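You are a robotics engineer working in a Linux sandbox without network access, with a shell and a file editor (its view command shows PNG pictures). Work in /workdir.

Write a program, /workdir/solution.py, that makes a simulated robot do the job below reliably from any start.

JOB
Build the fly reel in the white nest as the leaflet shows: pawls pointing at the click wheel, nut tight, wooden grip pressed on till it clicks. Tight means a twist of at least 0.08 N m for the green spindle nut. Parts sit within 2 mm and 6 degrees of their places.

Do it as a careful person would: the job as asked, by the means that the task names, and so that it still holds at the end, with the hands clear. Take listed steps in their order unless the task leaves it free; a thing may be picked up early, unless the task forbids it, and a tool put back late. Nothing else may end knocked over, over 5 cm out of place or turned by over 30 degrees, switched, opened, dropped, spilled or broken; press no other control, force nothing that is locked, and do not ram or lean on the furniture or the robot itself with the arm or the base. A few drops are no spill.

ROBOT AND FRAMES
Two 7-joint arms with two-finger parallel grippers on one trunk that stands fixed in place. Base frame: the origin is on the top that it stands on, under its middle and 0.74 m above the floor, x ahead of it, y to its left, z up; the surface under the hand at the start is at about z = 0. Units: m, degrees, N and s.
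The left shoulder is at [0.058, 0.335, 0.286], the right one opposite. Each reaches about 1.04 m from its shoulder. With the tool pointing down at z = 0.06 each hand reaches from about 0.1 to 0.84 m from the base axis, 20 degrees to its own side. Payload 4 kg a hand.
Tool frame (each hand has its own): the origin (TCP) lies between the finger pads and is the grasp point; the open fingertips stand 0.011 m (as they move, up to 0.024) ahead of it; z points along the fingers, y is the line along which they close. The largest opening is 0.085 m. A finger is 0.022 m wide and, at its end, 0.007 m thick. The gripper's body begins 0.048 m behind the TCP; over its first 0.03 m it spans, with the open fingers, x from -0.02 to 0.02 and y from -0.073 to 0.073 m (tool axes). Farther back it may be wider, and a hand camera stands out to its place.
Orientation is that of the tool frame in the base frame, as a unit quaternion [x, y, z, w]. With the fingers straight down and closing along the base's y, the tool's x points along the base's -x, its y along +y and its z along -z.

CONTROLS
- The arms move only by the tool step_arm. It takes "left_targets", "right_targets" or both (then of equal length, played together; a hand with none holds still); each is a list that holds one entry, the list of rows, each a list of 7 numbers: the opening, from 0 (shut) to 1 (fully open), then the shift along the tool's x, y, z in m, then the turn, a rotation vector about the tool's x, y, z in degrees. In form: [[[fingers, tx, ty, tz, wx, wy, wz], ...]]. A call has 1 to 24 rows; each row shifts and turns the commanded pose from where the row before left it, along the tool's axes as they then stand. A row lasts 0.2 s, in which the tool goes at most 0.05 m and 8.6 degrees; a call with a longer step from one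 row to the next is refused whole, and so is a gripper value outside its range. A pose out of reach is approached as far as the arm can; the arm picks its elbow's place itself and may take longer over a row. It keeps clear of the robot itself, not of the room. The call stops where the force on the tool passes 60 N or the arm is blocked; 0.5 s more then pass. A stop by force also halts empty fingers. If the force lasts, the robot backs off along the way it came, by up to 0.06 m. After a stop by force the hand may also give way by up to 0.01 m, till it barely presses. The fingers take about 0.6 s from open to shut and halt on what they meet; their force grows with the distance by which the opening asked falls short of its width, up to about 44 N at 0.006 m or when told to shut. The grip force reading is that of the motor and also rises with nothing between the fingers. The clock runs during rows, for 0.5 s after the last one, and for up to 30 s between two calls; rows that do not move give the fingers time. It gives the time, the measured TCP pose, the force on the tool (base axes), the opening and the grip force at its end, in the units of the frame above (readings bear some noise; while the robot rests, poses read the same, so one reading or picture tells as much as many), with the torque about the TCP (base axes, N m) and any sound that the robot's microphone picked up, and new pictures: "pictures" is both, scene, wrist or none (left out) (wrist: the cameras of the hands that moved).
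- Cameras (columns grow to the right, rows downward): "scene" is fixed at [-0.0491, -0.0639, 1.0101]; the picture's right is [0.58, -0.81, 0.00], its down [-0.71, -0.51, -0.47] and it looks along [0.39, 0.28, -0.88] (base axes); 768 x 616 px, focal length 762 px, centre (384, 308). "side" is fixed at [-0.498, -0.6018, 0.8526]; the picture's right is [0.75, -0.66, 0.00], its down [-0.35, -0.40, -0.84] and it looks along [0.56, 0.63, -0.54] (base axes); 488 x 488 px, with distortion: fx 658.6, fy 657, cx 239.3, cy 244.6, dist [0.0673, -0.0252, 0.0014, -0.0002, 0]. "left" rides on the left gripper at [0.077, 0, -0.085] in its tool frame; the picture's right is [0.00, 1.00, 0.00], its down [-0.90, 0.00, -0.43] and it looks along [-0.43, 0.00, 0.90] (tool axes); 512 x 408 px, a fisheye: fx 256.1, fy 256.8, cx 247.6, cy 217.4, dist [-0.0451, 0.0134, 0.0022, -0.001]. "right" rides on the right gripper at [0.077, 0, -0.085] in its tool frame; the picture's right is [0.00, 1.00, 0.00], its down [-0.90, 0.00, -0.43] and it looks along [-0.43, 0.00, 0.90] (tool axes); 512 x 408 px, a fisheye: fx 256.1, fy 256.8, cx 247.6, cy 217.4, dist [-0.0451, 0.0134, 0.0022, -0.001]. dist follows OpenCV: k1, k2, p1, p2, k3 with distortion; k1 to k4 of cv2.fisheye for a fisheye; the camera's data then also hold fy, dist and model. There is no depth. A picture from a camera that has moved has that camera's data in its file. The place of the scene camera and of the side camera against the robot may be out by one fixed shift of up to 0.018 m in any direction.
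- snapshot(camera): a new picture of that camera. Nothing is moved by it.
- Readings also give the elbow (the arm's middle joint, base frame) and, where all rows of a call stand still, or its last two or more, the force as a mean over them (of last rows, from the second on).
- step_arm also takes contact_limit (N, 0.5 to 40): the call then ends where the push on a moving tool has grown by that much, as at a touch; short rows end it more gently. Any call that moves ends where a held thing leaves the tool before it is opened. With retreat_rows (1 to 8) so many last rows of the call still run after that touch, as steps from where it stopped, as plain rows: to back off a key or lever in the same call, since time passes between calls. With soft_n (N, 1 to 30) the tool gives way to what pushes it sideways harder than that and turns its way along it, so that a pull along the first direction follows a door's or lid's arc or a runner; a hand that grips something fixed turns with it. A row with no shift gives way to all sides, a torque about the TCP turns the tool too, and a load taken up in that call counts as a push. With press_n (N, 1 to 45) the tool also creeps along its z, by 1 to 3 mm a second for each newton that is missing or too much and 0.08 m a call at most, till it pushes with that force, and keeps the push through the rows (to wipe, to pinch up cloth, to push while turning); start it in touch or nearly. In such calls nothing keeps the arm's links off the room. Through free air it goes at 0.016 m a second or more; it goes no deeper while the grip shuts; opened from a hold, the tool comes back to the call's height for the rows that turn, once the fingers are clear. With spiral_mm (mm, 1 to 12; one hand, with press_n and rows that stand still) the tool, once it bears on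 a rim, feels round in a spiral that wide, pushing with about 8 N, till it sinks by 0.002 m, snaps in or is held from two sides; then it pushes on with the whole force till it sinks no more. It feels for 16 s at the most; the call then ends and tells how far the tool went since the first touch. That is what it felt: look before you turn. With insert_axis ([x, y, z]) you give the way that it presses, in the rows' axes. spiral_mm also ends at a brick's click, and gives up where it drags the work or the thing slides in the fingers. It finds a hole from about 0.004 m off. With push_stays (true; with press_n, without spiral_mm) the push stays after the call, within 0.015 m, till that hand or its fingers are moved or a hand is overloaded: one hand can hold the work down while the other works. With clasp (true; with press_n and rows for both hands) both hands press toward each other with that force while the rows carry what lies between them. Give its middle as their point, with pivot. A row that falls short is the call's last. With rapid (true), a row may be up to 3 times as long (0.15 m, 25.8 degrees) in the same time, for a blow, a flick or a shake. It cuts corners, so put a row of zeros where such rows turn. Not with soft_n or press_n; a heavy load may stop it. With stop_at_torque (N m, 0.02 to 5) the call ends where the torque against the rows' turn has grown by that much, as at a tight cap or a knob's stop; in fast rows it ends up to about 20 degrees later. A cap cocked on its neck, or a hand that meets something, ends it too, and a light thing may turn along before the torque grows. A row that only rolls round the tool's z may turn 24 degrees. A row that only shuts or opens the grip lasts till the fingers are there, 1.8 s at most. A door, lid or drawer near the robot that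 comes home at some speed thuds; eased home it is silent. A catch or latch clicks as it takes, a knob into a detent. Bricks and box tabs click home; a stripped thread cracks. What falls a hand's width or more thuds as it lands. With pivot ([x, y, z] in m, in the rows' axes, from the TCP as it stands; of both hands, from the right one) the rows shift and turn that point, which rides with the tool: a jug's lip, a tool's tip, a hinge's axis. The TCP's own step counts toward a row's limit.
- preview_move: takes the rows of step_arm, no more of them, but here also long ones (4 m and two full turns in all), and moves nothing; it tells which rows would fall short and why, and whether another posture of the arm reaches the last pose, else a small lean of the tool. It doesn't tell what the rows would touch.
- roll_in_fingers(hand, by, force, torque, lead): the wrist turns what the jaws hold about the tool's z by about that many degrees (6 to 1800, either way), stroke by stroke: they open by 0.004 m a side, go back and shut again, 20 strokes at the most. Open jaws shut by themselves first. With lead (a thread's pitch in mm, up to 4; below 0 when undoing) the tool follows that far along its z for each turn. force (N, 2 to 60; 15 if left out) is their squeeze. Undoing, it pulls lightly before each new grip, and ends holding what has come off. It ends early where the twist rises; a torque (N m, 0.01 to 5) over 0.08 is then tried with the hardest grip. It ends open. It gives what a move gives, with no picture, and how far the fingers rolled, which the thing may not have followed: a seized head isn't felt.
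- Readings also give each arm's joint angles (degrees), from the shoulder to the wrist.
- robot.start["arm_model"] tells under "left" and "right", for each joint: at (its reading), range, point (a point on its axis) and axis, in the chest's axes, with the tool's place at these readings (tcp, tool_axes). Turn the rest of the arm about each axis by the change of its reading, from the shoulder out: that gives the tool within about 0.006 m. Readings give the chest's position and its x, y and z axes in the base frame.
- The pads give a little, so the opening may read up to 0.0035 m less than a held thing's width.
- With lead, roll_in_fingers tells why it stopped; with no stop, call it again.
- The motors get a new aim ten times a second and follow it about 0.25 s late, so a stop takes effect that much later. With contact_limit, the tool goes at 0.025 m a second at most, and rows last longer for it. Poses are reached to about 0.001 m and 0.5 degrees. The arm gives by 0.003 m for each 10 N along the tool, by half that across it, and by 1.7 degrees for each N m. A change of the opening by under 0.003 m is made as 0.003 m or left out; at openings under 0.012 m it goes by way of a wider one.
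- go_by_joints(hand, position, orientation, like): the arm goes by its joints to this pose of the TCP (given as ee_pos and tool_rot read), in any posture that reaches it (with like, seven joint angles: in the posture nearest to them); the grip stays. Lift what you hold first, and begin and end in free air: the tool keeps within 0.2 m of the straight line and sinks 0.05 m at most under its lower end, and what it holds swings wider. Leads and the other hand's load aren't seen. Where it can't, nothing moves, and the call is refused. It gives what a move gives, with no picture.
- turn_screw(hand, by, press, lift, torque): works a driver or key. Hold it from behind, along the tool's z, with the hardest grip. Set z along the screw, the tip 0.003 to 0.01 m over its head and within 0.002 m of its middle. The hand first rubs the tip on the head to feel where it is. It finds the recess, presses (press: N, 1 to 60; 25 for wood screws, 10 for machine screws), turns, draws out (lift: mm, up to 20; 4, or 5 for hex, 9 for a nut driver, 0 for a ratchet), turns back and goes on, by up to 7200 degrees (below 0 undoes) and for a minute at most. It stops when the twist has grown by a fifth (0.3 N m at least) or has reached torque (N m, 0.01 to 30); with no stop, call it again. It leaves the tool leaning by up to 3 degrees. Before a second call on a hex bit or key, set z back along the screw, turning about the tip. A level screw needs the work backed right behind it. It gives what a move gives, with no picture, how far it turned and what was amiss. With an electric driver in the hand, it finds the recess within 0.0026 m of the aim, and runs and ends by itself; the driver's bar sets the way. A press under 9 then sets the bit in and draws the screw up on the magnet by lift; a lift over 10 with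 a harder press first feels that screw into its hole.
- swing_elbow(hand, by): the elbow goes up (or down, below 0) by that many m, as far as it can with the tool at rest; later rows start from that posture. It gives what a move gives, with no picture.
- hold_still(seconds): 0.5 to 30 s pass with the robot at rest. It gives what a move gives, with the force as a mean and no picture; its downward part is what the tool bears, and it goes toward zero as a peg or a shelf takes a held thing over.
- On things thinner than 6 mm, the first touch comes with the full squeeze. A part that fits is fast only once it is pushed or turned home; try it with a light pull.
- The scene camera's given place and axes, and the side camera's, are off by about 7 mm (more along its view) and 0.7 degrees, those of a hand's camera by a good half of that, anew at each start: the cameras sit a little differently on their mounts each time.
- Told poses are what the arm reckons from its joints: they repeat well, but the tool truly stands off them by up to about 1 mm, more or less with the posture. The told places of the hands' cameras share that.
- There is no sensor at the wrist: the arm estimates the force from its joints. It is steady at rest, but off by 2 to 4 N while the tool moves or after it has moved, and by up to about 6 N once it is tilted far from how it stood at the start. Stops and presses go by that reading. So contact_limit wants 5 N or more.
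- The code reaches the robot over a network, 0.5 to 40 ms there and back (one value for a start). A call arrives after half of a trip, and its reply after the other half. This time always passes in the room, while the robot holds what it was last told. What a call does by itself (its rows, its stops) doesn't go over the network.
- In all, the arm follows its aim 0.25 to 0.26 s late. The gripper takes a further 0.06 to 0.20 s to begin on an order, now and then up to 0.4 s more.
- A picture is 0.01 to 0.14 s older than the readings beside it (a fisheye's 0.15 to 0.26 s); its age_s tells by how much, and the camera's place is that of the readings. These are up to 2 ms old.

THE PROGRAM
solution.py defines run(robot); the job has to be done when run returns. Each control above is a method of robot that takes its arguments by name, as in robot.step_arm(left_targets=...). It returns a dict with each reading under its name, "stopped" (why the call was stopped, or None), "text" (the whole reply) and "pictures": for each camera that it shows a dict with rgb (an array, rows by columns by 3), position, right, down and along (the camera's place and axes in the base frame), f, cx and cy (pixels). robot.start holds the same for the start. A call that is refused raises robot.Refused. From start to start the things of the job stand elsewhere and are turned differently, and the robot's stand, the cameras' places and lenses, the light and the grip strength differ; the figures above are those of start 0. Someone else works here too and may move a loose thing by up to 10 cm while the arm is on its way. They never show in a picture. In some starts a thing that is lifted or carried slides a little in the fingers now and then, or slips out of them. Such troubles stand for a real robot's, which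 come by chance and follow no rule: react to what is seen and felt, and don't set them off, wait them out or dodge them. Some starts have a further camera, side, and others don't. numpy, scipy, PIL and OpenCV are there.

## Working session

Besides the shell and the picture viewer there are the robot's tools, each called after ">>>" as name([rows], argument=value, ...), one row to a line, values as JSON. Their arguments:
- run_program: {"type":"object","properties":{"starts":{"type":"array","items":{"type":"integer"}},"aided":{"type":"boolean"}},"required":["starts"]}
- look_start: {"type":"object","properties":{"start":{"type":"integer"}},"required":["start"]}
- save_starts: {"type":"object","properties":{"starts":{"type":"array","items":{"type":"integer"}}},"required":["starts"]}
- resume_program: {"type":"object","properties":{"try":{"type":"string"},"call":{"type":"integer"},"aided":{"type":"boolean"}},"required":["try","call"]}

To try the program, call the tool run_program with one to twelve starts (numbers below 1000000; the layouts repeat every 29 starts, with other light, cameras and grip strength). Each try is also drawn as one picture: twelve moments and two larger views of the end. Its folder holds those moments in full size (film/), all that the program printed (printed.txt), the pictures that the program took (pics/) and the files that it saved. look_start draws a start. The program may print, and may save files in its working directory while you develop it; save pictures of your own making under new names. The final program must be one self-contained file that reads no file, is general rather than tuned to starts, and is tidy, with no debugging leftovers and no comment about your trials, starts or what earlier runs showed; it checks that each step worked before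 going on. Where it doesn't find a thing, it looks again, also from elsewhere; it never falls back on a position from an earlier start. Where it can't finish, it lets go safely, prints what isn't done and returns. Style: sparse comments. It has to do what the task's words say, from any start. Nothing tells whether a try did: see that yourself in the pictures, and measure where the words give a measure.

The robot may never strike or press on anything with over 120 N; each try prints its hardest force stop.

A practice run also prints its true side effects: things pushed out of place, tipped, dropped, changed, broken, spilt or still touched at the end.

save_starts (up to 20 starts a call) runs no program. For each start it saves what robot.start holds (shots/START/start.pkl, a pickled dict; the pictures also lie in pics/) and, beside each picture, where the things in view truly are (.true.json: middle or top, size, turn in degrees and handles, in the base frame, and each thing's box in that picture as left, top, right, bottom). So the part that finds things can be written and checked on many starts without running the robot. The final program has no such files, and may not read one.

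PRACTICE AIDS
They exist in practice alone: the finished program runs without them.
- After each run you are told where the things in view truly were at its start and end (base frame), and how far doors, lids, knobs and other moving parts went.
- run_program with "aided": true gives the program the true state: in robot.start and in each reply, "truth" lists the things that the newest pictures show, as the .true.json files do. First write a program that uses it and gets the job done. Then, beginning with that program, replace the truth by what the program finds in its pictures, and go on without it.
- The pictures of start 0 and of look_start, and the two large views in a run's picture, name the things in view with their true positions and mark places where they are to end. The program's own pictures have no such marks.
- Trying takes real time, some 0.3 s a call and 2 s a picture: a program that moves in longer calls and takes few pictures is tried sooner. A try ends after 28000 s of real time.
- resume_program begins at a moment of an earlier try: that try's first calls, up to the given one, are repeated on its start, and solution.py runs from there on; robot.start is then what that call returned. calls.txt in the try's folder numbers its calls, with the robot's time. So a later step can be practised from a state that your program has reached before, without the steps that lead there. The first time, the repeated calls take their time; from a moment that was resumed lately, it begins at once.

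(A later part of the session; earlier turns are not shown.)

```bash
cd /workdir && cat src/b_parts.py
```

```text
def ring(radius, *heights, at=(0, 0), n=32):
    """Circles round an upright axis; sizes in mm."""
    circle = np.array([toward(360 * k / n) for k in range(n)]) * radius + [*at, 0]
    return np.vstack([circle + UP * z for z in heights]) * MM


def block(xs, ys, zs):
    return np.array(list(itertools.product(xs, ys, zs))) * MM


def twice(cloud):
    return [cloud, cloud * [-1, -1, 1]]


@dataclass(eq=False)
class Kind:
    """A part: convex pieces, each with the colour mix in which it stands out, and how it is held."""
    name: str
    pieces: list
    radius: float = 0.0
    top: float = 0.0
    tint: tuple = None
    width: float = 0.0
    hold_z: float = 0.0
    hold_x: float = 0.0
    sides: tuple = tuple(range(0, 360, 15))
    turns: bool = False
    bulk: np.ndarray = None
    least: float = 0.3

    def __post_init__(self):
        if self.bulk is None:
            self.bulk = np.vstack([cloud[::3] for cloud, _ in self.pieces])
        self.extent = float(np.linalg.norm(self.bulk[:, :2], axis=1).max())


GREY = np.ones(3) / 120
GREEN = np.array([-0.5, 1, -0.5]) / 30
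BRONZE = np.array([1, 0, -1]) / 55
BRASS = np.array([0.5, 0.5, -1]) / 35
RED = np.array([1, -2, 1]) / 55
BLUE = np.array([0.6, -1.6, 1]) / 30
BROWN = np.array([1, -1, 0]) / 25 - GREY / 2
STEEL = np.array([1, -0.4, 0]) / 50

# Part axes: z up through the hole, x towards the foot, tip, blade, pin or wide end.
FLOOR = 4 * MM
PAWL_PIN = np.array([0, -23.2, 0]) * MM
SPRING_POST = np.array([-22.3, -31.2, 0]) * MM
GRIP_PIN = np.array([38.2, 0, 0]) * MM
GRIP_LENGTH = 25 * MM
PIN_TIPS = [np.vstack([ring(r, z, at=at, n=12), ring(0.7, z + 1.1, at=at, n=12)]) for at, r, z in (
    (PAWL_PIN[:2] / MM, 1.85, 12), (SPRING_POST[:2] / MM, 1.85, 12), ((15.9, -28), 1.2, 10.4), ((15.9, -34.3), 1.2, 10.4))]
PAWL_TOP = np.vstack([ring(6, 8), block([10.3], [0], [8])])
GRIP_HALVES = [ring(6.15, 0, 13), np.vstack([ring(6.15, 13), ring(7.6, 22), ring(6, 24.3), ring(2, 25)])]
HALF_TURN = placed([0, 0, 0], 180)
LAID = Pose(np.array([-12.5, 0, 6.1]) * MM, rot_y(86))

WEIGHT = ring(5.2, 25.2, 30, at=-GRIP_PIN[:2] / MM)
PIN = ring(2, 31, 39, at=GRIP_PIN[:2] / MM, n=12)

FRAME = Kind('frame', [(ring(50, 0, 10, n=72), GREEN), (ring(48.1, 9.8, n=72), -GREY), (ring(6.5, 4.1), STEEL),
                       (block([51, 62], [-5.5, 5.5], [0, 30]), GREEN)]
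             + [(pin, STEEL) for tip in PIN_TIPS for pin in twice(tip)],
             0.05, 0.01, (-0.54, 0.27), width=0.008, hold_z=0.033, turns=True, least=0.25,
             bulk=np.vstack([ring(50, 10, n=60), ring(2, 20, 40, 60, n=4), block([52], [-5, 5], [30]),
                             block([66], range(-35, 36, 7), [20, 38])] + [p[::4] for t in PIN_TIPS for p in twice(t)]))
WHEEL = Kind('click wheel', [(ring(11.4, 0, 7), BRONZE), (ring(11.4, 7), BRONZE), (ring(4.15, 7), -BRONZE)],
             0.012, 0.007, (0.33, 0.41), width=0.023, hold_z=0.0018)
PAWL = Kind('pawl', [(np.vstack([PAWL_TOP, PAWL_TOP * [1, 1, 0]]), RED), (PAWL_TOP, RED), (ring(2.2, 8), -RED)],
            0.006, 0.008, (0.8, 0.08), width=0.012, hold_z=0.004, sides=(180, 165, 195, 150, 210, 25, -25), turns=True)
SPRING = Kind('spring', [(ring(5.5, 0, 8), BLUE - GREY / 3), (ring(5.5, 8), BLUE), (ring(2.3, 8), -GREY),
                         (block([6, 42], [-0.8, 0.8], [0, 8]), BLUE - GREY / 3)],
              0.0055, 0.008, (-0.21, -0.38), width=0.011, hold_z=0.0045, sides=(0, 15, -15), turns=True,
              bulk=np.vstack([ring(5.5, 8, n=10), block(range(6, 43, 6), [0], [8])]))
BEARING = Kind('bearing', [(ring(7.9, 8), GREY), (ring(4.1, 8), -GREY)],
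               0.008, 0.008, (0.04, 0.05), width=0.016, hold_z=0.0018, least=0.5)
SPACER = Kind('spacer', [(ring(7, 0, 14), BRASS), (ring(7, 14), GREY), (ring(4.2, 14), -GREY)],
              0.007, 0.014, (0.12, 0.44), width=0.014, hold_z=0.003, least=0.4)
SPOOL = Kind('spool', [(ring(49, 25.2, n=72), GREY), (ring(4.5, 35.2), -GREY), (WEIGHT, BRASS),
                       (ring(5, 25.2, 27.4, at=GRIP_PIN[:2] / MM), BRASS)]
             + [(ring(3.5, 25.5, at=26 * toward(a)[:2], n=12), BRONZE - GREY) for a in range(15, 360, 30)],
             0.049, 0.025, width=0.023, hold_z=0.027, turns=True, least=0.4,
             bulk=np.vstack([ring(49, 12, 25, n=48), ring(11, 34, n=8), WEIGHT[::4], PIN[::3]]))
NUT = Kind('nut', [(np.vstack([ring(10.8, 0, 12), ring(5, 14.3)]), GREEN - GREY / 3)],
           0.011, 0.012, (-0.56, 0.29), width=0.0215, hold_z=0.003)
LYING_GRIP = Kind('grip', [(LAID @ half, BROWN) for half in GRIP_HALVES], 0.007, 0.008, (0.33, 0.17),
                  width=0.015, hold_z=0.0012, hold_x=0.0095, sides=(180, 165, 195), turns=True)
GRIP = Kind('grip', [(half, BROWN) for half in GRIP_HALVES], 0.0077, 0.02, (0.33, 0.17), width=0.015, hold_z=0.012)
RUSTY = Kind('rusty bearing', [(ring(11, 0, 11), BROWN), (ring(4, 11), -GREY)], 0.011, 0.011)


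class Outline:
    """The edges that a part at this pose would have in a picture."""

    def __init__(self, kind, view, pose):
        points, normals, mixes = [], [], []
        for cloud, mix in kind.pieces:
            corners = view.project(pose @ cloud).astype(np.float32)
            loop = cv2.convexHull(corners, returnPoints=False)[:, 0]
            loop = np.r_[loop, loop[0]]
            sides = np.diff(corners[loop], axis=0)
            lengths = np.linalg.norm(sides, axis=1) + 1e-9
            ends = np.cumsum(lengths)
            stops = np.linspace(0, ends[-1], int(np.clip(ends[-1] / 1.5, 8, 120)), endpoint=False)
            i = np.searchsorted(ends, stops, side='right')
            rest = ((ends[i] - stops) / lengths[i])[:, None]
            points.append(rest * cloud[loop[i]] + (1 - rest) * cloud[loop[i + 1]])
            normals.append(sides[i, ::-1] * [1, -1] / lengths[i, None])
            mixes.append(np.tile(mix, (len(stops), 1)))
        points = np.vstack(points)
        self.view, self.normals, self.mixes = view, np.vstack(normals), np.vstack(mixes)
        self.uv = view.project(pose @ points)
        self.seen = view.sees(pose @ points, 3)
        moves = [*np.eye(3), np.cross(UP, points) * math.radians(1)]
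        self.slopes = np.stack([(view.project(pose @ (points + 1e-4 * d)) - self.uv) / 1e-4 for d in moves])

    def shade(self, uv):
        rgb = cv2.remap(self.view.rgb, uv.astype(np.float32), None, cv2.INTER_LINEAR, borderMode=cv2.BORDER_REPLICATE)
        return (rgb * self.mixes).sum(-1)

    def support(self, moves, gap=1.0):
        """For each move (x, y, z, turn), how well the picture bears out each edge point."""
        uv = self.uv + np.tensordot(moves, self.slopes, 1)
        return np.tanh(self.shade(uv - gap * self.normals) - self.shade(uv + gap * self.normals)) * self.seen


def fit(kind, views, pose, span=0.003, swing=0.0, lift=0.0):
    """The pose near the given one whose outline fits the pictures best, and its score (1 at most)."""
    def best_move(start, moves, gap):
        outlines = [Outline(kind, view, start) for view in views]
        score = np.hstack([outline.support(moves, gap) for outline in outlines]).mean(1)
        move = moves[score.argmax()]
        return float(score.max()), start @ placed(move[:3], move[3])

    pixel = min(np.linalg.norm(view.pose.p - pose.p) / view.f[0] for view in views)
    step = min(1.5 * pixel, span)
    turn = min(12.0, math.degrees(2 * step / max(np.abs(cloud[:, :2]).max() for cloud, _ in kind.pieces)))
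    shifts = plan_grid(0, span, step).reshape(-1, 3)
    moves = np.c_[shifts, np.zeros(len(shifts))]
    count = math.ceil(swing / turn) if kind.turns else 0
    score, pose = max((best_move(pose @ placed([0, 0, 0], k * turn), moves, 1.6) for k in range(-count, count + 1)),
                      key=lambda found: found[0])
    five = np.linspace(-1, 1, 5)
    moves = np.array(list(itertools.product(five * step, five * step, five * lift if lift else [0],
                                            five * turn if kind.turns else [0])))
    for scale in (1, 0.4, 0.15):
        score, pose = best_move(pose, moves * scale, 1.0)
    return pose, score


def polish(kind, view, pose):
    """Sets a fitted outline on the picture's edges to a fraction of a pixel."""
    steps = np.linspace(-2.5, 2.5, 11)
    for _ in range(3):
        outline = Outline(kind, view, pose)
        shades = outline.shade(outline.uv + steps[:, None, None] * outline.normals)
        edges = np.maximum(shades[:-1] - shades[1:], 1e-6) ** 2
        offsets = (steps[1:] - 0.25) @ edges / edges.sum(0)
        trust = np.sqrt(np.minimum(edges.sum(0) / np.percentile(edges.sum(0), 60), 1))
        slopes = np.c_[(outline.slopes[[0, 1, 3]] * outline.normals).sum(-1).T, np.ones(len(trust))]
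        x, y, turn, _ = least_squares(lambda move: trust * (slopes @ move - offsets), np.zeros(4),
                                      loss='soft_l1', f_scale=0.3, x_scale=[MM, MM, 1, 1]).x
        pose = pose @ placed([x, y, 0], turn)
    return pose


def tints(rgb):
    return -np.diff(np.log(rgb + 8), axis=-1)


def peaks(image, least, apart):
    tops = (image > least) & (image >= cv2.dilate(image, disc(apart)))
    centres = cv2.connectedComponentsWithStats(tops.astype(np.uint8))[3][1:]
    return sorted(np.round(centres[:, ::-1]).astype(int).tolist(), key=lambda at: -image[tuple(at)])


def band(image, inner, outer):
    """The mean of the image over a ring round each pixel."""
    r = np.linalg.norm(plan_grid(0, math.ceil(outer), 1), axis=2)
    kernel = np.float32((r >= inner) & (r <= outer))
    return cv2.filter2D(np.float32(image), -1, kernel / kernel.sum())


def spot(kind, view, centre, half):
    """Places round the centre where the picture has this part's colour and size."""
    grid = plan_grid(at_height(centre, centre[2] + kind.top), half, MM)
    rgb = view.sample(grid)
    tint, r = tints(rgb), kind.radius / MM
    if kind is BEARING:
        grey = np.log(rgb.mean(2) + 8)
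        face = band(grey, 5, 7)
        likeness = np.minimum(face - band(grey, 0, 2.5), 5 * (face - band(grey, 9, 11)) + 0.2)
        likeness *= 2 * (band(np.linalg.norm(tint - kind.tint, axis=2), 5, 7) < 0.13)
    elif kind is SPOOL:
        holes = tint.sum(2) > 0.42
        likeness = 4 * (band(holes, 24, 28) - band(holes, 30, 35) - band(holes, 14, 21))
    else:
        alike = np.linalg.norm(tint - kind.tint, axis=2) < 0.05 + 0.27 * np.linalg.norm(kind.tint)
        likeness = band(alike, 0, r) - band(alike, r + 5, r + 8)
    return [grid[i, j] - UP * kind.top for i, j in peaks(likeness * view.sees(grid), 0.35, max(8, round(r)))[:12]]


def pin_side(view, pose):
    """The spool's pose, turned half round if x points to the counterweight, whose top is of one even shade."""
    face = plan_grid(0, 3.3 * MM, 0.6 * MM).reshape(-1, 3)
    faces = face[np.linalg.norm(face, axis=1) < 3.4 * MM] + plan_grid(UP * 0.03, 0.8 * MM, 0.8 * MM).reshape(-1, 1, 3)
    unevenness = []
    for side in (GRIP_PIN, -GRIP_PIN):
        rgb = view.sample(pose @ (faces + side))
        brass = (tints(rgb)[..., 1] > 0.25).mean(1) > 0.5
        unevenness.append(np.log(rgb[..., :2].mean(2) + 8).std(1)[brass].min(initial=0.03))
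    return pose @ HALF_TURN if unevenness[0] < unevenness[1] else pose


@dataclass(eq=False)
class Part:
    kind: Kind
    pose: Pose
    score: float = 0.0
    failed: list = field(default_factory=list)


def identify(kind, view, p):
    """Fits a part of this kind, turned any way, to a spot of the picture."""
    if kind is SPOOL:
        centred = fit(kind, [view], placed(p), 0.004, 15)[0]
        pose = max((centred @ placed([0, 0, 0], a) for a in range(0, 180, 30)),
                   key=lambda turned: Outline(kind, view, turned).support(np.zeros((1, 4))).mean())
        return Part(kind, *fit(kind, [view], pin_side(view, pose), 0.002))
    if kind is FRAME:
        rivals = [Part(kind, *fit(kind, [view], fit(kind, [view], placed(p), 0.012)[0], 0.002, 180))]
    else:
        rivals = [Part(kind, *fit(kind, [view], placed(p), 0.007, 180))]
    if kind in (FRAME, LYING_GRIP):
        rivals.append(Part(kind, *fit(kind, [view], rivals[0].pose @ HALF_TURN, 0.002, 10)))
    if kind is LYING_GRIP:
        away = at_height(p - view.pose.p, 0) / (view.pose.p[2] - p[2])
        rivals += [Part(rival, *fit(rival, [view], placed(p - lift * away), 0.006))
                   for rival, lift in ((GRIP, 0.005), (RUSTY, 0.0))]
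    return max(rivals, key=lambda rival: rival.score)


def overlap(a, b):
    return (flat(a.pose.p - b.pose.p) < a.kind.radius + b.kind.radius - 0.003
            or np.linalg.norm((a.pose @ a.kind.bulk - b.pose.p)[:, :2], axis=1).min() < b.kind.radius - 0.001)
```

```bash
cd /workdir && cat src/c_cell.py
```

```text
def hand_boxes(opening):
    """Middles and half sizes of boxes round the fingers, their links, the body, the wrist and the camera."""
    w, tip = opening / 2, tip_reach(opening)
    spans = [((-0.02, 0.02), (-0.073, 0.073), (-0.08, -0.048)), ((-0.045, 0.045), (-0.045, 0.045), (-0.3, -0.075)),
             ((0.03, 0.1), (-0.03, 0.03), (-0.12, -0.07))]
    for s, (half, thick, back, front) in itertools.product((1, -1), (
            (0.011, 0.0075, 0.014, 0), (0.0135, 0.02, 0.04, 0.014), (0.02, 0.04, 0.072, 0.04))):
        spans.append(((-half, half), (s * w, s * (w + thick)), (tip - back, tip - front)))
    return np.mean(spans, axis=2), np.ptp(spans, axis=2) / 2


def hand_gaps(pose, opening, points):
    """For the points near the hand, their distance from each of its boxes."""
    near = pose.inv() @ points[np.linalg.norm(points - pose @ [0, 0, -0.1], axis=1) < 0.22]
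    middles, halves = hand_boxes(opening)
    return np.linalg.norm(np.maximum(np.abs(near[:, None] - middles) - halves, 0), axis=2)


def overhead(pose, z):
    """The pose taken up to this height, past the bar on the camera mast's foot."""
    p = at_height(pose.p, z)
    if abs(p[1]) < 0.08:
        p[0] = max(p[0], 0.12)
    return Pose(p, pose.R)


def surroundings():
    """Points where the leaflets and the neighbouring kits may be, in the nest's axes; denser where it is likelier."""
    slopes = ((165, range(-210, 211, 15), 15), (165, (-280, -245, 245, 280), 35),
              (160, range(-500, -329, 15), 15), (115, range(340, 501, 15), 15))
    leaflets = [block([foot + z / 2], across, [z]) for foot, across, step in slopes for z in range(0, 280, step)]
    kits = [block(range(-240, 160, 15), range(-490, -410, 15), range(40, 201, 20)),
            block(range(-50, 130, 15), range(-400, -329, 14), [15]),
            block(range(-160, 70, 10), range(372, 500, 15), [25]), block(range(-300, -180, 15), range(365, 500, 15), [45])]
    return np.vstack(leaflets + kits)


class Cell:
    """Both arms and what is known of the table."""

    def __init__(self, robot):
        self.robot = robot
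        self.arms = [Arm(robot, 'right'), Arm(robot, 'left')]
        self.posts = [arm.shoulder for arm in self.arms] + [np.array([0.015, 0, 0])]
        self.nest = None
        self.parts = []
        self.built = []
        self.fixed = self.around = None

    def set_nest(self, nest):
        along = range(-69, 70, 6)
        plate = [block(along, [-67, 67], [4]), block([-69, 69], along, [4])] + [ring(3, 12, at=peg, n=6) for peg in PEGS / MM]
        columns = [ring(55, *range(20, 360, 20), at=arm.shoulder[:2] / MM, n=20) for arm in self.arms]
        mast = [ring(48, 5, 20, 38, n=40), block(range(-3, 68, 7), range(-28, 29, 7), [82, 100]), ring(22, *range(120, 360, 20), n=10)]
        self.nest, self.fixed, self.around = nest, np.vstack([nest @ np.vstack(plate)] + columns + mast), nest @ surroundings()

    def obstacles(self, but=None):
        return np.vstack([self.fixed] + [part.pose @ part.kind.bulk for part in self.parts + self.built if part is not but])

    def awkward(self, arm, pose, opening, points):
        """A cost that grows as the hand at this pose nears things or the end of the wrist's turn."""
        if arm.slack(pose) < 0:
            return math.inf
        sure, likely = (hand_gaps(pose, opening, cloud) for cloud in (points, self.around))
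        wanted = np.array([0.015] * 3 + [0.005, 0.007, 0.01] * 2)
        tight = (1 - np.vstack([sure, likely]) / wanted).max(initial=0.0)
        hits = 20 * (sure < MM).any() + 2 * math.sqrt((likely < MM).any(1).sum())
        strain = max(0, abs(arm.twist(pose)) - 135) / 15 + max(0, 0.05 - arm.slack(pose)) * 30
        return 5 * tight + hits + strain

    def open_spot(self, arm, p):
        """The nearest place where the hand can turn right round."""
        spots = plan_grid(at_height(p, 0), 0.3, 0.01).reshape(-1, 3)
        reach = np.linalg.norm((spots - arm.shoulder)[:, :2], axis=1)
        good = (reach > 0.27) & (reach < 0.68) & (spots[:, 0] > 0.15)
        for post in self.posts:
            good &= np.linalg.norm((spots - post)[:, :2], axis=1) > 0.2
        if self.nest and p[2] < 0.3:
            u, v, _ = (self.nest.inv() @ spots).T
            good &= (u < 0.08) & (np.abs(v) < 0.27)
        cost = np.linalg.norm((spots - p)[:, :2], axis=1) + ~good
        return at_height(spots[cost.argmin()], p[2])

    def route(self, arm, goal, height=TRAVEL_Z, start=None):
        """Up, out into the open, round, and over to the goal."""
        fresh = start is None
        start = start or arm.aim
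        top = max(height, goal.p[2])
        way = [overhead(start, max(top, start.p[2]))]
        spot = at_height(self.open_spot(arm, way[0].p), way[0].p[2])
        way.append(Pose(spot, start.R))
        turns = arm.turning(way[-1], goal, fresh)
        if len(turns) == 1 and np.trace(start.R.T @ goal.R) > 2.9 and flat(goal.p - start.p) < 0.1:
            way.pop()
        else:
            way += turns
            entry = self.open_spot(arm, at_height(goal.p, top))
            middle = self.open_spot(arm, (spot + entry) / 2)
            way += [Pose(p, goal.R) for p in (middle, entry)]
        way += [overhead(goal, top), goal]
        return [b for a, b in zip([start] + way, way)
                if b is goal or np.linalg.norm(a.p - b.p) > 0.002 or np.trace(a.R.T @ b.R) < 2.9999]

    def stand_by(self, arm, bearing):
        """To a high pose at this bearing from the shoulder, where the arm can sort out its posture."""
        goal = hand_pose(at_height(arm.shoulder + 0.5 * toward(bearing), 0.35), bearing + 45 * arm.sign)
        there = arm.move(*self.route(arm, goal, 0.35))
        if (not there or arm.joints[1] < 5 or abs(arm.joints[2]) > 70) and arm.pose.p[2] > 0.3:
            arm.unwind(goal)

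    def park(self, arm):
        if not arm.parked:
            self.stand_by(arm, 70 * arm.sign)
            arm.parked = True

    def use(self, arm):
        for other in self.arms:
            if other is not arm:
                self.park(other)
        if arm.parked:
            self.stand_by(arm, -50 * arm.sign)
        if arm.nest:
            # The two arms reckon the nest's place a little differently.
            for part in self.built:
                part.pose = arm.nest @ self.nest.inv() @ part.pose
            self.nest = arm.nest

    def travel(self, arm, goal, height=TRAVEL_Z):
        """Goes to the goal, from a fresh posture if need be, and looks."""
        if not arm.move(*self.route(arm, goal, height), look=True):
            self.stand_by(arm, -50 * arm.sign)
            if not arm.move(*self.route(arm, goal, height), look=True):
                raise Again('the hand did not get there')
        return arm.view()

    def look_from(self, arm, goal, height=TRAVEL_Z):
        if arm.slack(goal) < 0:
            return None
        way = self.route(arm, goal, height)
        return arm.look(*way) if arm.can_follow(way) else None

    def seek_nest(self):
        for arm, y in itertools.product(self.arms, (0.12, -0.05, 0.25)):
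            self.use(arm)
            view = self.look_from(arm, hand_pose([0.33, y, 0.3], 180))
            self.nest = view and find_nest(view)
            if self.nest:
                return
        raise Trouble('the white nest was not found')

    def calibrate(self, arm):
        self.use(arm)
        spot = self.open_spot(arm, at_height(self.nest.p, 0.1))
        ahead = heading(spot - arm.shoulder)
        views = []
        for extra in (0.0, 0.05):
            for twist, z, lean in ((140, 0.1, 0), (70, 0.16, 0), (0, 0.1, 0), (-70, 0.1, -20), (-140, 0.1, 0)):
                view = self.look_from(arm, hand_pose(at_height(spot, z + extra), ahead - arm.sign * twist, lean), z)
                views += [view] if view else []
            fits = [fit_mount(views, placed(self.nest.p, self.nest.yaw + k)) for k in (0, 90)]
            fits = [fit for fit in fits if fit]
            if fits and min(fit[2] for fit in fits) < 0.7:
                break
        else:
            raise Trouble(f'the {arm.side} camera could not be set on the nest')
        arm.fix, nest, _ = min(fits, key=lambda fit: fit[2])
        for view in views:
            view.pose = nudged(view.told, arm.fix)
        arm.nest = max((placed(nest.p, wrap(nest.yaw + k)) for k in (0, 180)), key=lambda n: peg_shade(views, n))
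        face = arm.nest @ plan_grid(UP * PLATE_TOP, 0.04, 0.004)
        white = np.median([np.median(view.sample(face), axis=(0, 1)) for view in views], axis=0)
        arm.gains = np.array([200.0, 200.0, 190.0]) / white
        self.set_nest(arm.nest)
        print(arm.side, 'fix', arm.fix[:3] * 1000, np.degrees(arm.fix[3:]), 'nest', arm.nest.p, arm.nest.yaw, min(f[2] for f in fits), len(views))  # dev

    def look_over(self, arm, p, height=0.22, lean=0.0, azimuths=(180, 140, 220, 90, 270)):
        self.use(arm)
        arm.opening = 0.085
        for az in azimuths:
            goal = hand_pose(at_height(p, height), az, lean)
            view = abs(arm.twist(goal)) < 160 and self.look_from(arm, goal, height)
            if view:
                return view
        return None

    def overviews(self, arm, **options):
        for v, u in ((-0.2, 0.07), (-0.2, -0.1), (0.0, -0.1), (0.0, 0.07), (0.2, 0.07), (0.2, -0.1)):
            p = self.nest @ [u, v, 0]
            if (p[1] > 0.24) == (arm.side == 'left'):
                p[0] = max(p[0], 0.3 if arm.side == 'left' else 0.25)
                view = self.look_over(arm, p, lean=0 if u > 0 else -20, **options)
                if view:
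                    yield view

    def level(self, p):
        """The height of what a part would lie on at this place."""
        for part in self.built[::-1]:
            if part.kind in (FRAME, SPOOL) and flat(p - part.pose.p) < part.kind.radius:
                return part.pose.p[2] + (FLOOR if part.kind is FRAME else SPOOL.top)
        u, v, _ = self.nest.inv() @ p
        return PLATE_TOP if abs(u) < 0.069 and abs(v) < 0.067 else 0.0

    def may_lie_at(self, p):
        u, v, _ = self.nest.inv() @ p
        return (u < 0.165 and abs(v) < 0.39 and abs(self.level(p) - p[2]) < 2 * MM
                and min(flat(p - post) for post in self.posts) > 0.04
                and min(flat(p - screw) for screw in self.nest @ SCREWS) > 0.006)

    def is_free(self, part, others):
        """Whether the sighting is not just one of the others; a part may lie on the frame or the spool."""
        return not any(overlap(other, part) for other in others + self.built
                       if other.kind not in (FRAME, SPOOL) or part.pose.p[2] < other.pose.p[2] + 2 * MM)

    def sightings(self, kind, view, centre, half):
        kind = LYING_GRIP if kind is GRIP else kind
        spots = spot(kind, view, at_height(centre, 0), half)
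        for z in {PLATE_TOP, self.level(self.nest.p)}:
            spots += [p for p in spot(kind, view, at_height(self.nest.p, z), 0.08) if flat(p - centre) < half]
        found = [identify(kind, view, p) for p in spots if self.may_lie_at(p)]
        return [part for part in found if part.kind is not RUSTY and part.score > part.kind.least]

    def take_stock(self, views, needed):
        """Picks the best sighting for each part that is needed."""
        self.parts = []
        for kind in sorted(dict.fromkeys(needed), key=lambda kind: -kind.radius):
            found = [part for view in views for part in self.sightings(kind, view, view.pose.p, 0.26)]
            chosen = []
            for part in sorted(found, key=lambda part: 0.3 * (abs((self.nest.inv() @ part.pose.p)[1]) > 0.315) - part.score):
                if len(chosen) < needed.count(kind) and self.is_free(part, self.parts + chosen):
                    chosen.append(part)
            self.parts += chosen
        print('stock', len(self.parts), '/', len(needed), [(part.kind.name[:4], *np.round(part.pose.p * 1000).astype(int).tolist(), round(part.score, 2)) for part in self.parts])  # dev

    def survey(self, needed):
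        """Looks the table over for the needed parts, from other places too until the first of them is seen."""
        views = []
        for height, azimuths in ((0.22, (180, 140, 220, 90, 270)), (0.15, (120, 240, 60, 300)), (0.17, (0, 300, 60, 240))):
            for arm in sorted(self.arms, key=lambda arm: arm.parked):
                if not arm.nest:
                    self.calibrate(arm)
                views += self.overviews(arm, height=height, azimuths=azimuths)
            self.take_stock(views, needed)
            for view in views[-6:] if self.built else []: keep(view, 'survey', FRAME, self.nest)  # dev
            if any(part.kind.name == needed[0].name for part in self.parts):
                return
        raise Trouble(f'no {needed[0].name} is to be seen')

    def find_again(self, part, view):
        """Updates the part's pose from a picture, also if it has been moved; tells whether it was seen."""
        there = Part(part.kind, *fit(part.kind, [view], part.pose, 0.004, 12))
        found = [there] if there.score > part.kind.least + 0.1 else []
        if not found or part.kind in (FRAME, SPOOL, LYING_GRIP):
            found += self.sightings(part.kind, view, part.pose.p, 0.012 if found else 0.14)
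        found += [there] if there.score > part.kind.least else []
        found = [seen for seen in found if self.is_free(seen, [other for other in self.parts if other is not part])]
        if found:
            best = max(found, key=lambda seen: seen.score - 2 * flat(seen.pose.p - part.pose.p))
            print('  seen', (best.pose.p - part.pose.p)[:2] * 1000, round(wrap(best.pose.yaw - part.pose.yaw), 1), round(best.score, 2))  # dev
            if best.kind is SPOOL:
                flipped = abs(wrap(best.pose.yaw - part.pose.yaw)) > 90
                best.pose = pin_side(view, best.pose @ HALF_TURN if flipped else best.pose)
            part.kind, part.pose = best.kind, polish(PAWL, view, best.pose) if best.kind is PAWL else best.pose
        return bool(found)
```

```bash
cd /workdir && sed -n 1,260p src/d_job.py
```

```text
TOUCH = 7
LEANS = (0, -15, 15, -30, 30, -45, 45)


@dataclass
class Hold:
    """The hand's pose in a part's axes, the width between the fingers, and how unhandy that is."""
    pose: Pose
    width: float
    cost: float = 0.0


@dataclass
class Grasp:
    """A part in the fingers, with its pose in the hand's axes."""
    arm: Arm
    part: Part
    held: Pose
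    width: float


def plain_hold(kind, side, lean):
    """A leaning hand takes the part near the fingertips' low corner."""
    pose = hand_pose([0, 0, 0], side, lean)
    low = 1.0 if lean >= 0 else -1.0
    z = kind.hold_z if not lean or kind.hold_z > 0.01 else 0.0013
    corner = [kind.hold_x, 0, z] + low * toward(side) * max(0.011 * (1 - abs(lean) / 35), -0.002)
    cost = abs(lean) / 15 + abs(wrap(side - kind.sides[0])) / 200 * (len(kind.sides) < 24)
    return Hold(pose.shifted(corner - pose @ [0.011 * low, 0, tip_reach(kind.width)]), kind.width, cost)


def plain_holds(kind, leans=(0,), sides=None):
    return [plain_hold(kind, side, lean) for lean in leans for side in sides or kind.sides]


def spare_holds(kind):
    """Holds that are good enough to get a part out of a tight place: leaning, off centre, or over the nest's edge."""
    sides = sorted({(side + turn) % 360 for side in kind.sides for turn in (0, 180)})
    upright = plain_holds(kind, sides=sides)
    if kind is LYING_GRIP:
        upright += [Hold(hand_pose(UP * (0.002 + tip_reach(GRIP_LENGTH)), side), GRIP_LENGTH, 1.0) for side in (90, 270)]
    aside = [Hold(hold.pose @ placed([x, 0, 0]), hold.width, hold.cost + 1.5) for hold in upright for x in (-0.007, 0.007)]
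    high = [Hold(raised(hold.pose, 0.0055 - kind.hold_z), hold.width, hold.cost + 4) for hold in upright if kind.hold_z < 0.005]
    return upright + plain_holds(kind, LEANS[1:], sides) + aside + high


def carry_height(kind):
    return TRAVEL_Z + max(0.0, kind.hold_z - 0.005)


class Handler(Cell):
    """Picks parts up, carries them and puts them down."""

    def __init__(self, robot):
        super().__init__(robot)
        self.grasp = None

    def options(self, arm, part, targets, holds, limit):
        """Holds and targets for this arm, the handiest first."""
        points = self.obstacles(part)
        picks = []
        for hold in holds:
            pick = part.pose @ hold.pose
            tried = sum(np.linalg.norm(pick.p - old.p) < 0.006 and np.trace(pick.R.T @ old.R) > 2.95 for old in part.failed)
            picks.append((hold.cost + 4 * tried + self.awkward(arm, pick, hold.width + 0.012, points), hold))
        found = []
        for cost, hold in sorted((pick for pick in picks if pick[0] < limit), key=lambda pick: pick[0])[:24]:
            twist = arm.twist(part.pose @ hold.pose)
            cost += abs(twist - arm.twist(arm.aim)) / 600
            puts = [cost + self.awkward(arm, put, hold.width + 0.006, points) + abs(arm.twist(put) - twist) / 300
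                    for put in (target @ hold.pose for target in targets)]
            handy = [i for i in np.argsort(puts)[:3] if puts[i] < limit]
            found += [(puts[handy[0]] + 1.5 * arm.parked, hold, handy)] if handy else []
        return sorted(found, key=lambda option: option[0])

    def plan(self, part, targets, holds, limit):
        """An arm, a hold and a target's index such that the part can be both taken and put."""
        height = carry_height(part.kind)
        options = {arm: self.options(arm, part, targets, holds, limit) for arm in self.arms}
        for arm in sorted(filter(options.get, self.arms), key=lambda arm: options[arm][0][0]):
            self.use(arm)
            for cost, hold, handy in options[arm]:
                arm.opening = hold.width + 0.012
                pick = part.pose @ hold.pose
                way = self.route(arm, pick, height)
                for i in handy if arm.can_follow(way) else []:
                    if arm.can_follow(way + self.route(arm, targets[i] @ hold.pose, height, pick)):
                        print('plan', part.kind.name, arm.side, np.round(hand_angles(pick)), np.round(hand_angles(targets[i] @ hold.pose)), hold.pose.p * 1000, round(cost, 1))  # dev
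                        return arm, hold, i
        return None

    def lose(self, part, why):
        self.grasp = None
        self.parts.remove(part)
        raise Again(why)

    def take(self, arm, part, hold):
        """Grips the part where it lies and notes its pose in the hand's axes."""
        kind, expected = part.kind, part.pose
        arm.opening = hold.width + 0.012
        for near in (False, True):
            pick = part.pose @ hold.pose
            view = (arm.look(raised(pick, kind.bulk[:, 2].max() - kind.hold_z + 0.008), contact_limit=TOUCH) if near else
                    self.travel(arm, overhead(pick, carry_height(kind)), carry_height(kind)))
            if not self.find_again(part, view):
                self.lose(part, 'it was not where it had been seen')
            keep(view, 'take', part.kind, part.pose)  # dev
            if not kind.turns:
                part.pose = placed(part.pose.p, expected.yaw)
            if part.kind is not kind or flat(part.pose.p - expected.p) > 0.008 or abs(wrap(part.pose.yaw - expected.yaw)) > 20:
                raise Again('it lay elsewhere')
        pick = part.pose @ hold.pose
        part.failed.append(pick)
        arm.move(Pose(at_height(pick.p, arm.aim.p[2]), pick.R), pick, step=0.004, contact_limit=TOUCH)
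        print('  down', (arm.pose.p - pick.p) * 1000, bool(arm.reply['stopped']), arm.force)  # dev
        if arm.pose.p[2] > pick.p[2] + 0.002:
            raise Again('the fingers met something')
        arm.jaws(0.0, look=True)
        view = arm.view()
        pose, score = self.fit_held(part, view, part.pose, 0.003)
        keep(view, 'closed', part.kind, pose)  # dev
        held = view.hand.inv() @ pose
        print('  closed', arm.width, round(score, 2), (hold.pose @ held).p * 1000, round((hold.pose @ held).yaw, 1))  # dev
        if not -0.004 < arm.width - hold.width < 0.002 or score < 0.08:
            arm.jaws(hold.width + 0.012)
            raise Again('the fingers did not get it')
        part.pose, part.score = pose, score
        part.failed.pop()
        self.grasp = Grasp(arm, part, held, hold.width)

    def fit_held(self, part, view, expected, span):
        """The fingers shade a pawl too much to tell small turns."""
        pose, score = fit(part.kind, [view], expected, span, 10)
        if part.kind is PAWL and abs(wrap(pose.yaw - expected.yaw)) < 8:
            pose = Pose(pose.p, expected.R)
        return pose, score

    def check_width(self):
        if self.grasp.arm.width < self.grasp.width - 0.005:
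            self.lose(self.grasp.part, 'it slipped out of the fingers')

    def check_hold(self, view):
        """Looks at how the part sits in the fingers; tells whether it has stayed put."""
        part, held = self.grasp.part, self.grasp.held
        pose, score = self.fit_held(part, view, view.hand @ held, 0.006)
        keep(view, 'hover', part.kind, pose)  # dev
        now = view.hand.inv() @ pose
        slid = held.inv() @ now
        print('  carried', self.grasp.arm.width, round(score, 2), slid.p * 1000, round(slid.yaw, 1))  # dev
        self.check_width()
        firm = flat(slid.p) < 0.0013 and abs(slid.yaw) < 8 and score > min(0.45 * part.score, 0.2)
        if firm:
            self.grasp.held = now
        return firm

    def carry(self, over):
        """Takes the held part to this pose and gives the picture from there."""
        arm, part = self.grasp.arm, self.grasp.part
        arm.move(raised(arm.aim, 0.012), step=0.006)
        return self.travel(arm, over @ self.grasp.held.inv(), carry_height(part.kind))

    def lower(self, pose, touch=TOUCH):
        """Lowers the held part towards the pose till it touches; gives how far above the pose it stopped."""
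        arm = self.grasp.arm
        goal = pose @ self.grasp.held.inv()
        arm.move(Pose(at_height(goal.p, arm.aim.p[2] - 0.002), goal.R), rest=1)
        arm.move(goal, step=0.003, contact_limit=touch)
        print('  lowered', (arm.pose.p - goal.p) * 1000, bool(arm.reply['stopped']), arm.force, arm.heard)  # dev
        self.check_width()
        return arm.pose.p[2] - goal.p[2]

    def let_go(self):
        arm = self.grasp.arm
        arm.ease()
        arm.jaws(self.grasp.width + 0.006)
        self.grasp = None

    def step_back(self, arm, rise=0.04):
        return arm.look(raised(arm.aim, 0.01), raised(arm.aim, rise))

    def set_down(self, target, kind=None):
        """Stands the held part on the table; kind and target tell how it stands there."""
        arm, part = self.grasp.arm, self.grasp.part
        self.check_hold(self.carry(raised(target, 0.02)))
        self.lower(raised(target, -0.003), 5)
        self.let_go()
        part.kind, part.pose = (kind, placed((target @ LAID).p)) if kind else (part.kind, target)
        view = self.step_back(arm)
        keep(view, 'down', part.kind, part.pose)  # dev
        if not self.find_again(part, view):
            self.lose(part, 'it did not stay where it was put')

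    def free_spots(self, part):
        """Poses on clear table in easy reach of the right arm."""
        points = np.vstack([self.obstacles(part), self.around])
        points = points[points[:, 2] < 0.07, :2]
        spots = self.nest @ block(range(-200, 101, 15), range(-270, 271, 15), [0])
        room = cKDTree(points).query(spots[:, :2])[0] - part.kind.extent
        reach = np.linalg.norm((spots - self.arms[0].shoulder)[:, :2], axis=1)
        good = (room > 0.012) & (reach > 0.3) & (reach < 0.68) & (np.abs(self.nest.inv() @ spots).max(1) > 0.07)
        for post in self.posts:
            good &= np.linalg.norm((spots - post)[:, :2], axis=1) > 0.19
        cost = np.linalg.norm(spots - part.pose.p, axis=1) + np.linalg.norm(spots - self.nest.p, axis=1) - 5 * np.minimum(room, 0.045)
        chosen = []
        for p in spots[good][cost[good].argsort()]:
            if len(chosen) < 4 and all(flat(p - other) > 0.05 for other in chosen):
                chosen.append(p)
        return [placed(p, yaw) for p in chosen for yaw in range(0, 360, 30)]

    def set_aside(self):
        """Puts the held part down on clear table, or else back where it came from."""
        arm, part, hold = self.grasp.arm, self.grasp.part, self.grasp.held.inv()
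        points, height = self.obstacles(part), carry_height(part.kind)
        cost = lambda spot_: (self.awkward(arm, spot_ @ hold, self.grasp.width + 0.012, points) + 10 * flat(spot_.p - arm.aim.p)
                              + abs(arm.twist(spot_ @ hold) - arm.twist(arm.aim)) / 300)
        handy = [spot_ for spot_ in sorted(self.free_spots(part), key=cost)[:6] if cost(spot_) < 20]
        self.set_down(next((spot_ for spot_ in handy if arm.can_follow(self.route(arm, spot_ @ hold, height))), part.pose))

    def fetch(self, part, targets):
        """Brings a part that lies awkwardly to a clear spot."""
        plan = self.plan(part, targets, spare_holds(part.kind), 20)
        if not plan:
            raise Trouble(f'the {part.kind.name} lies out of reach')
        arm, hold, i = plan
        self.take(arm, part, hold)
        self.set_down(targets[i])
        raise Again('it had to be moved first')

    def pick_for(self, part, targets, leans=(0,)):
        """Takes the part in a way that suits one of the targets; gives that target's index."""
        arm, hold, i = self.plan(part, targets, plain_holds(part.kind, leans), 10) or self.fetch(part, self.free_spots(part))
        self.take(arm, part, hold)
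        return i

    def poise(self, arm, top, gap):
        """Brings the fingertips, this far apart, just over the height top."""
        arm.move(Pose(at_height(arm.aim.p, top + tip_reach(gap) + 0.003), arm.aim.R))
        arm.spread(gap)

    def drag_round(self, arm, top, gap, pivot, by):
        """Turns a part about an upright axis by the friction of the fingertips on its top."""
        touch = Pose(top + UP * tip_reach(gap), arm.aim.R)
        arm.spread(gap)
        arm.move(raised(touch, 0.02), raised(touch, 0.004))
        arm.move(raised(touch, -0.0025), step=0.002, contact_limit=TOUCH)
        print('  touched', (arm.pose.p - touch.p) * 1000, bool(arm.reply['stopped']), arm.force)  # dev
        n = math.ceil(abs(by) / 5)
        arm.move(*(placed(pivot, by * (k + 1) / n) @ placed(-pivot) @ arm.aim for k in range(n)), rest=2, loaded=True)


ORDER = [FRAME, WHEEL, PAWL, PAWL, SPRING, SPRING, BEARING, SPACER, BEARING, SPOOL, NUT, GRIP]

# Heights over the frame's underside, and for the grip over the spool's.
SPINDLE_TOP = 60.6 * MM
PIN_TOP = 13.5 * MM
STACK = {1: 5.3 * MM, 6: 12.5 * MM, 7: 20.5 * MM, 8: 34.5 * MM, 9: 15 * MM}
HUB_TOP = 36 * MM
SPOOL_TURN = -90
```

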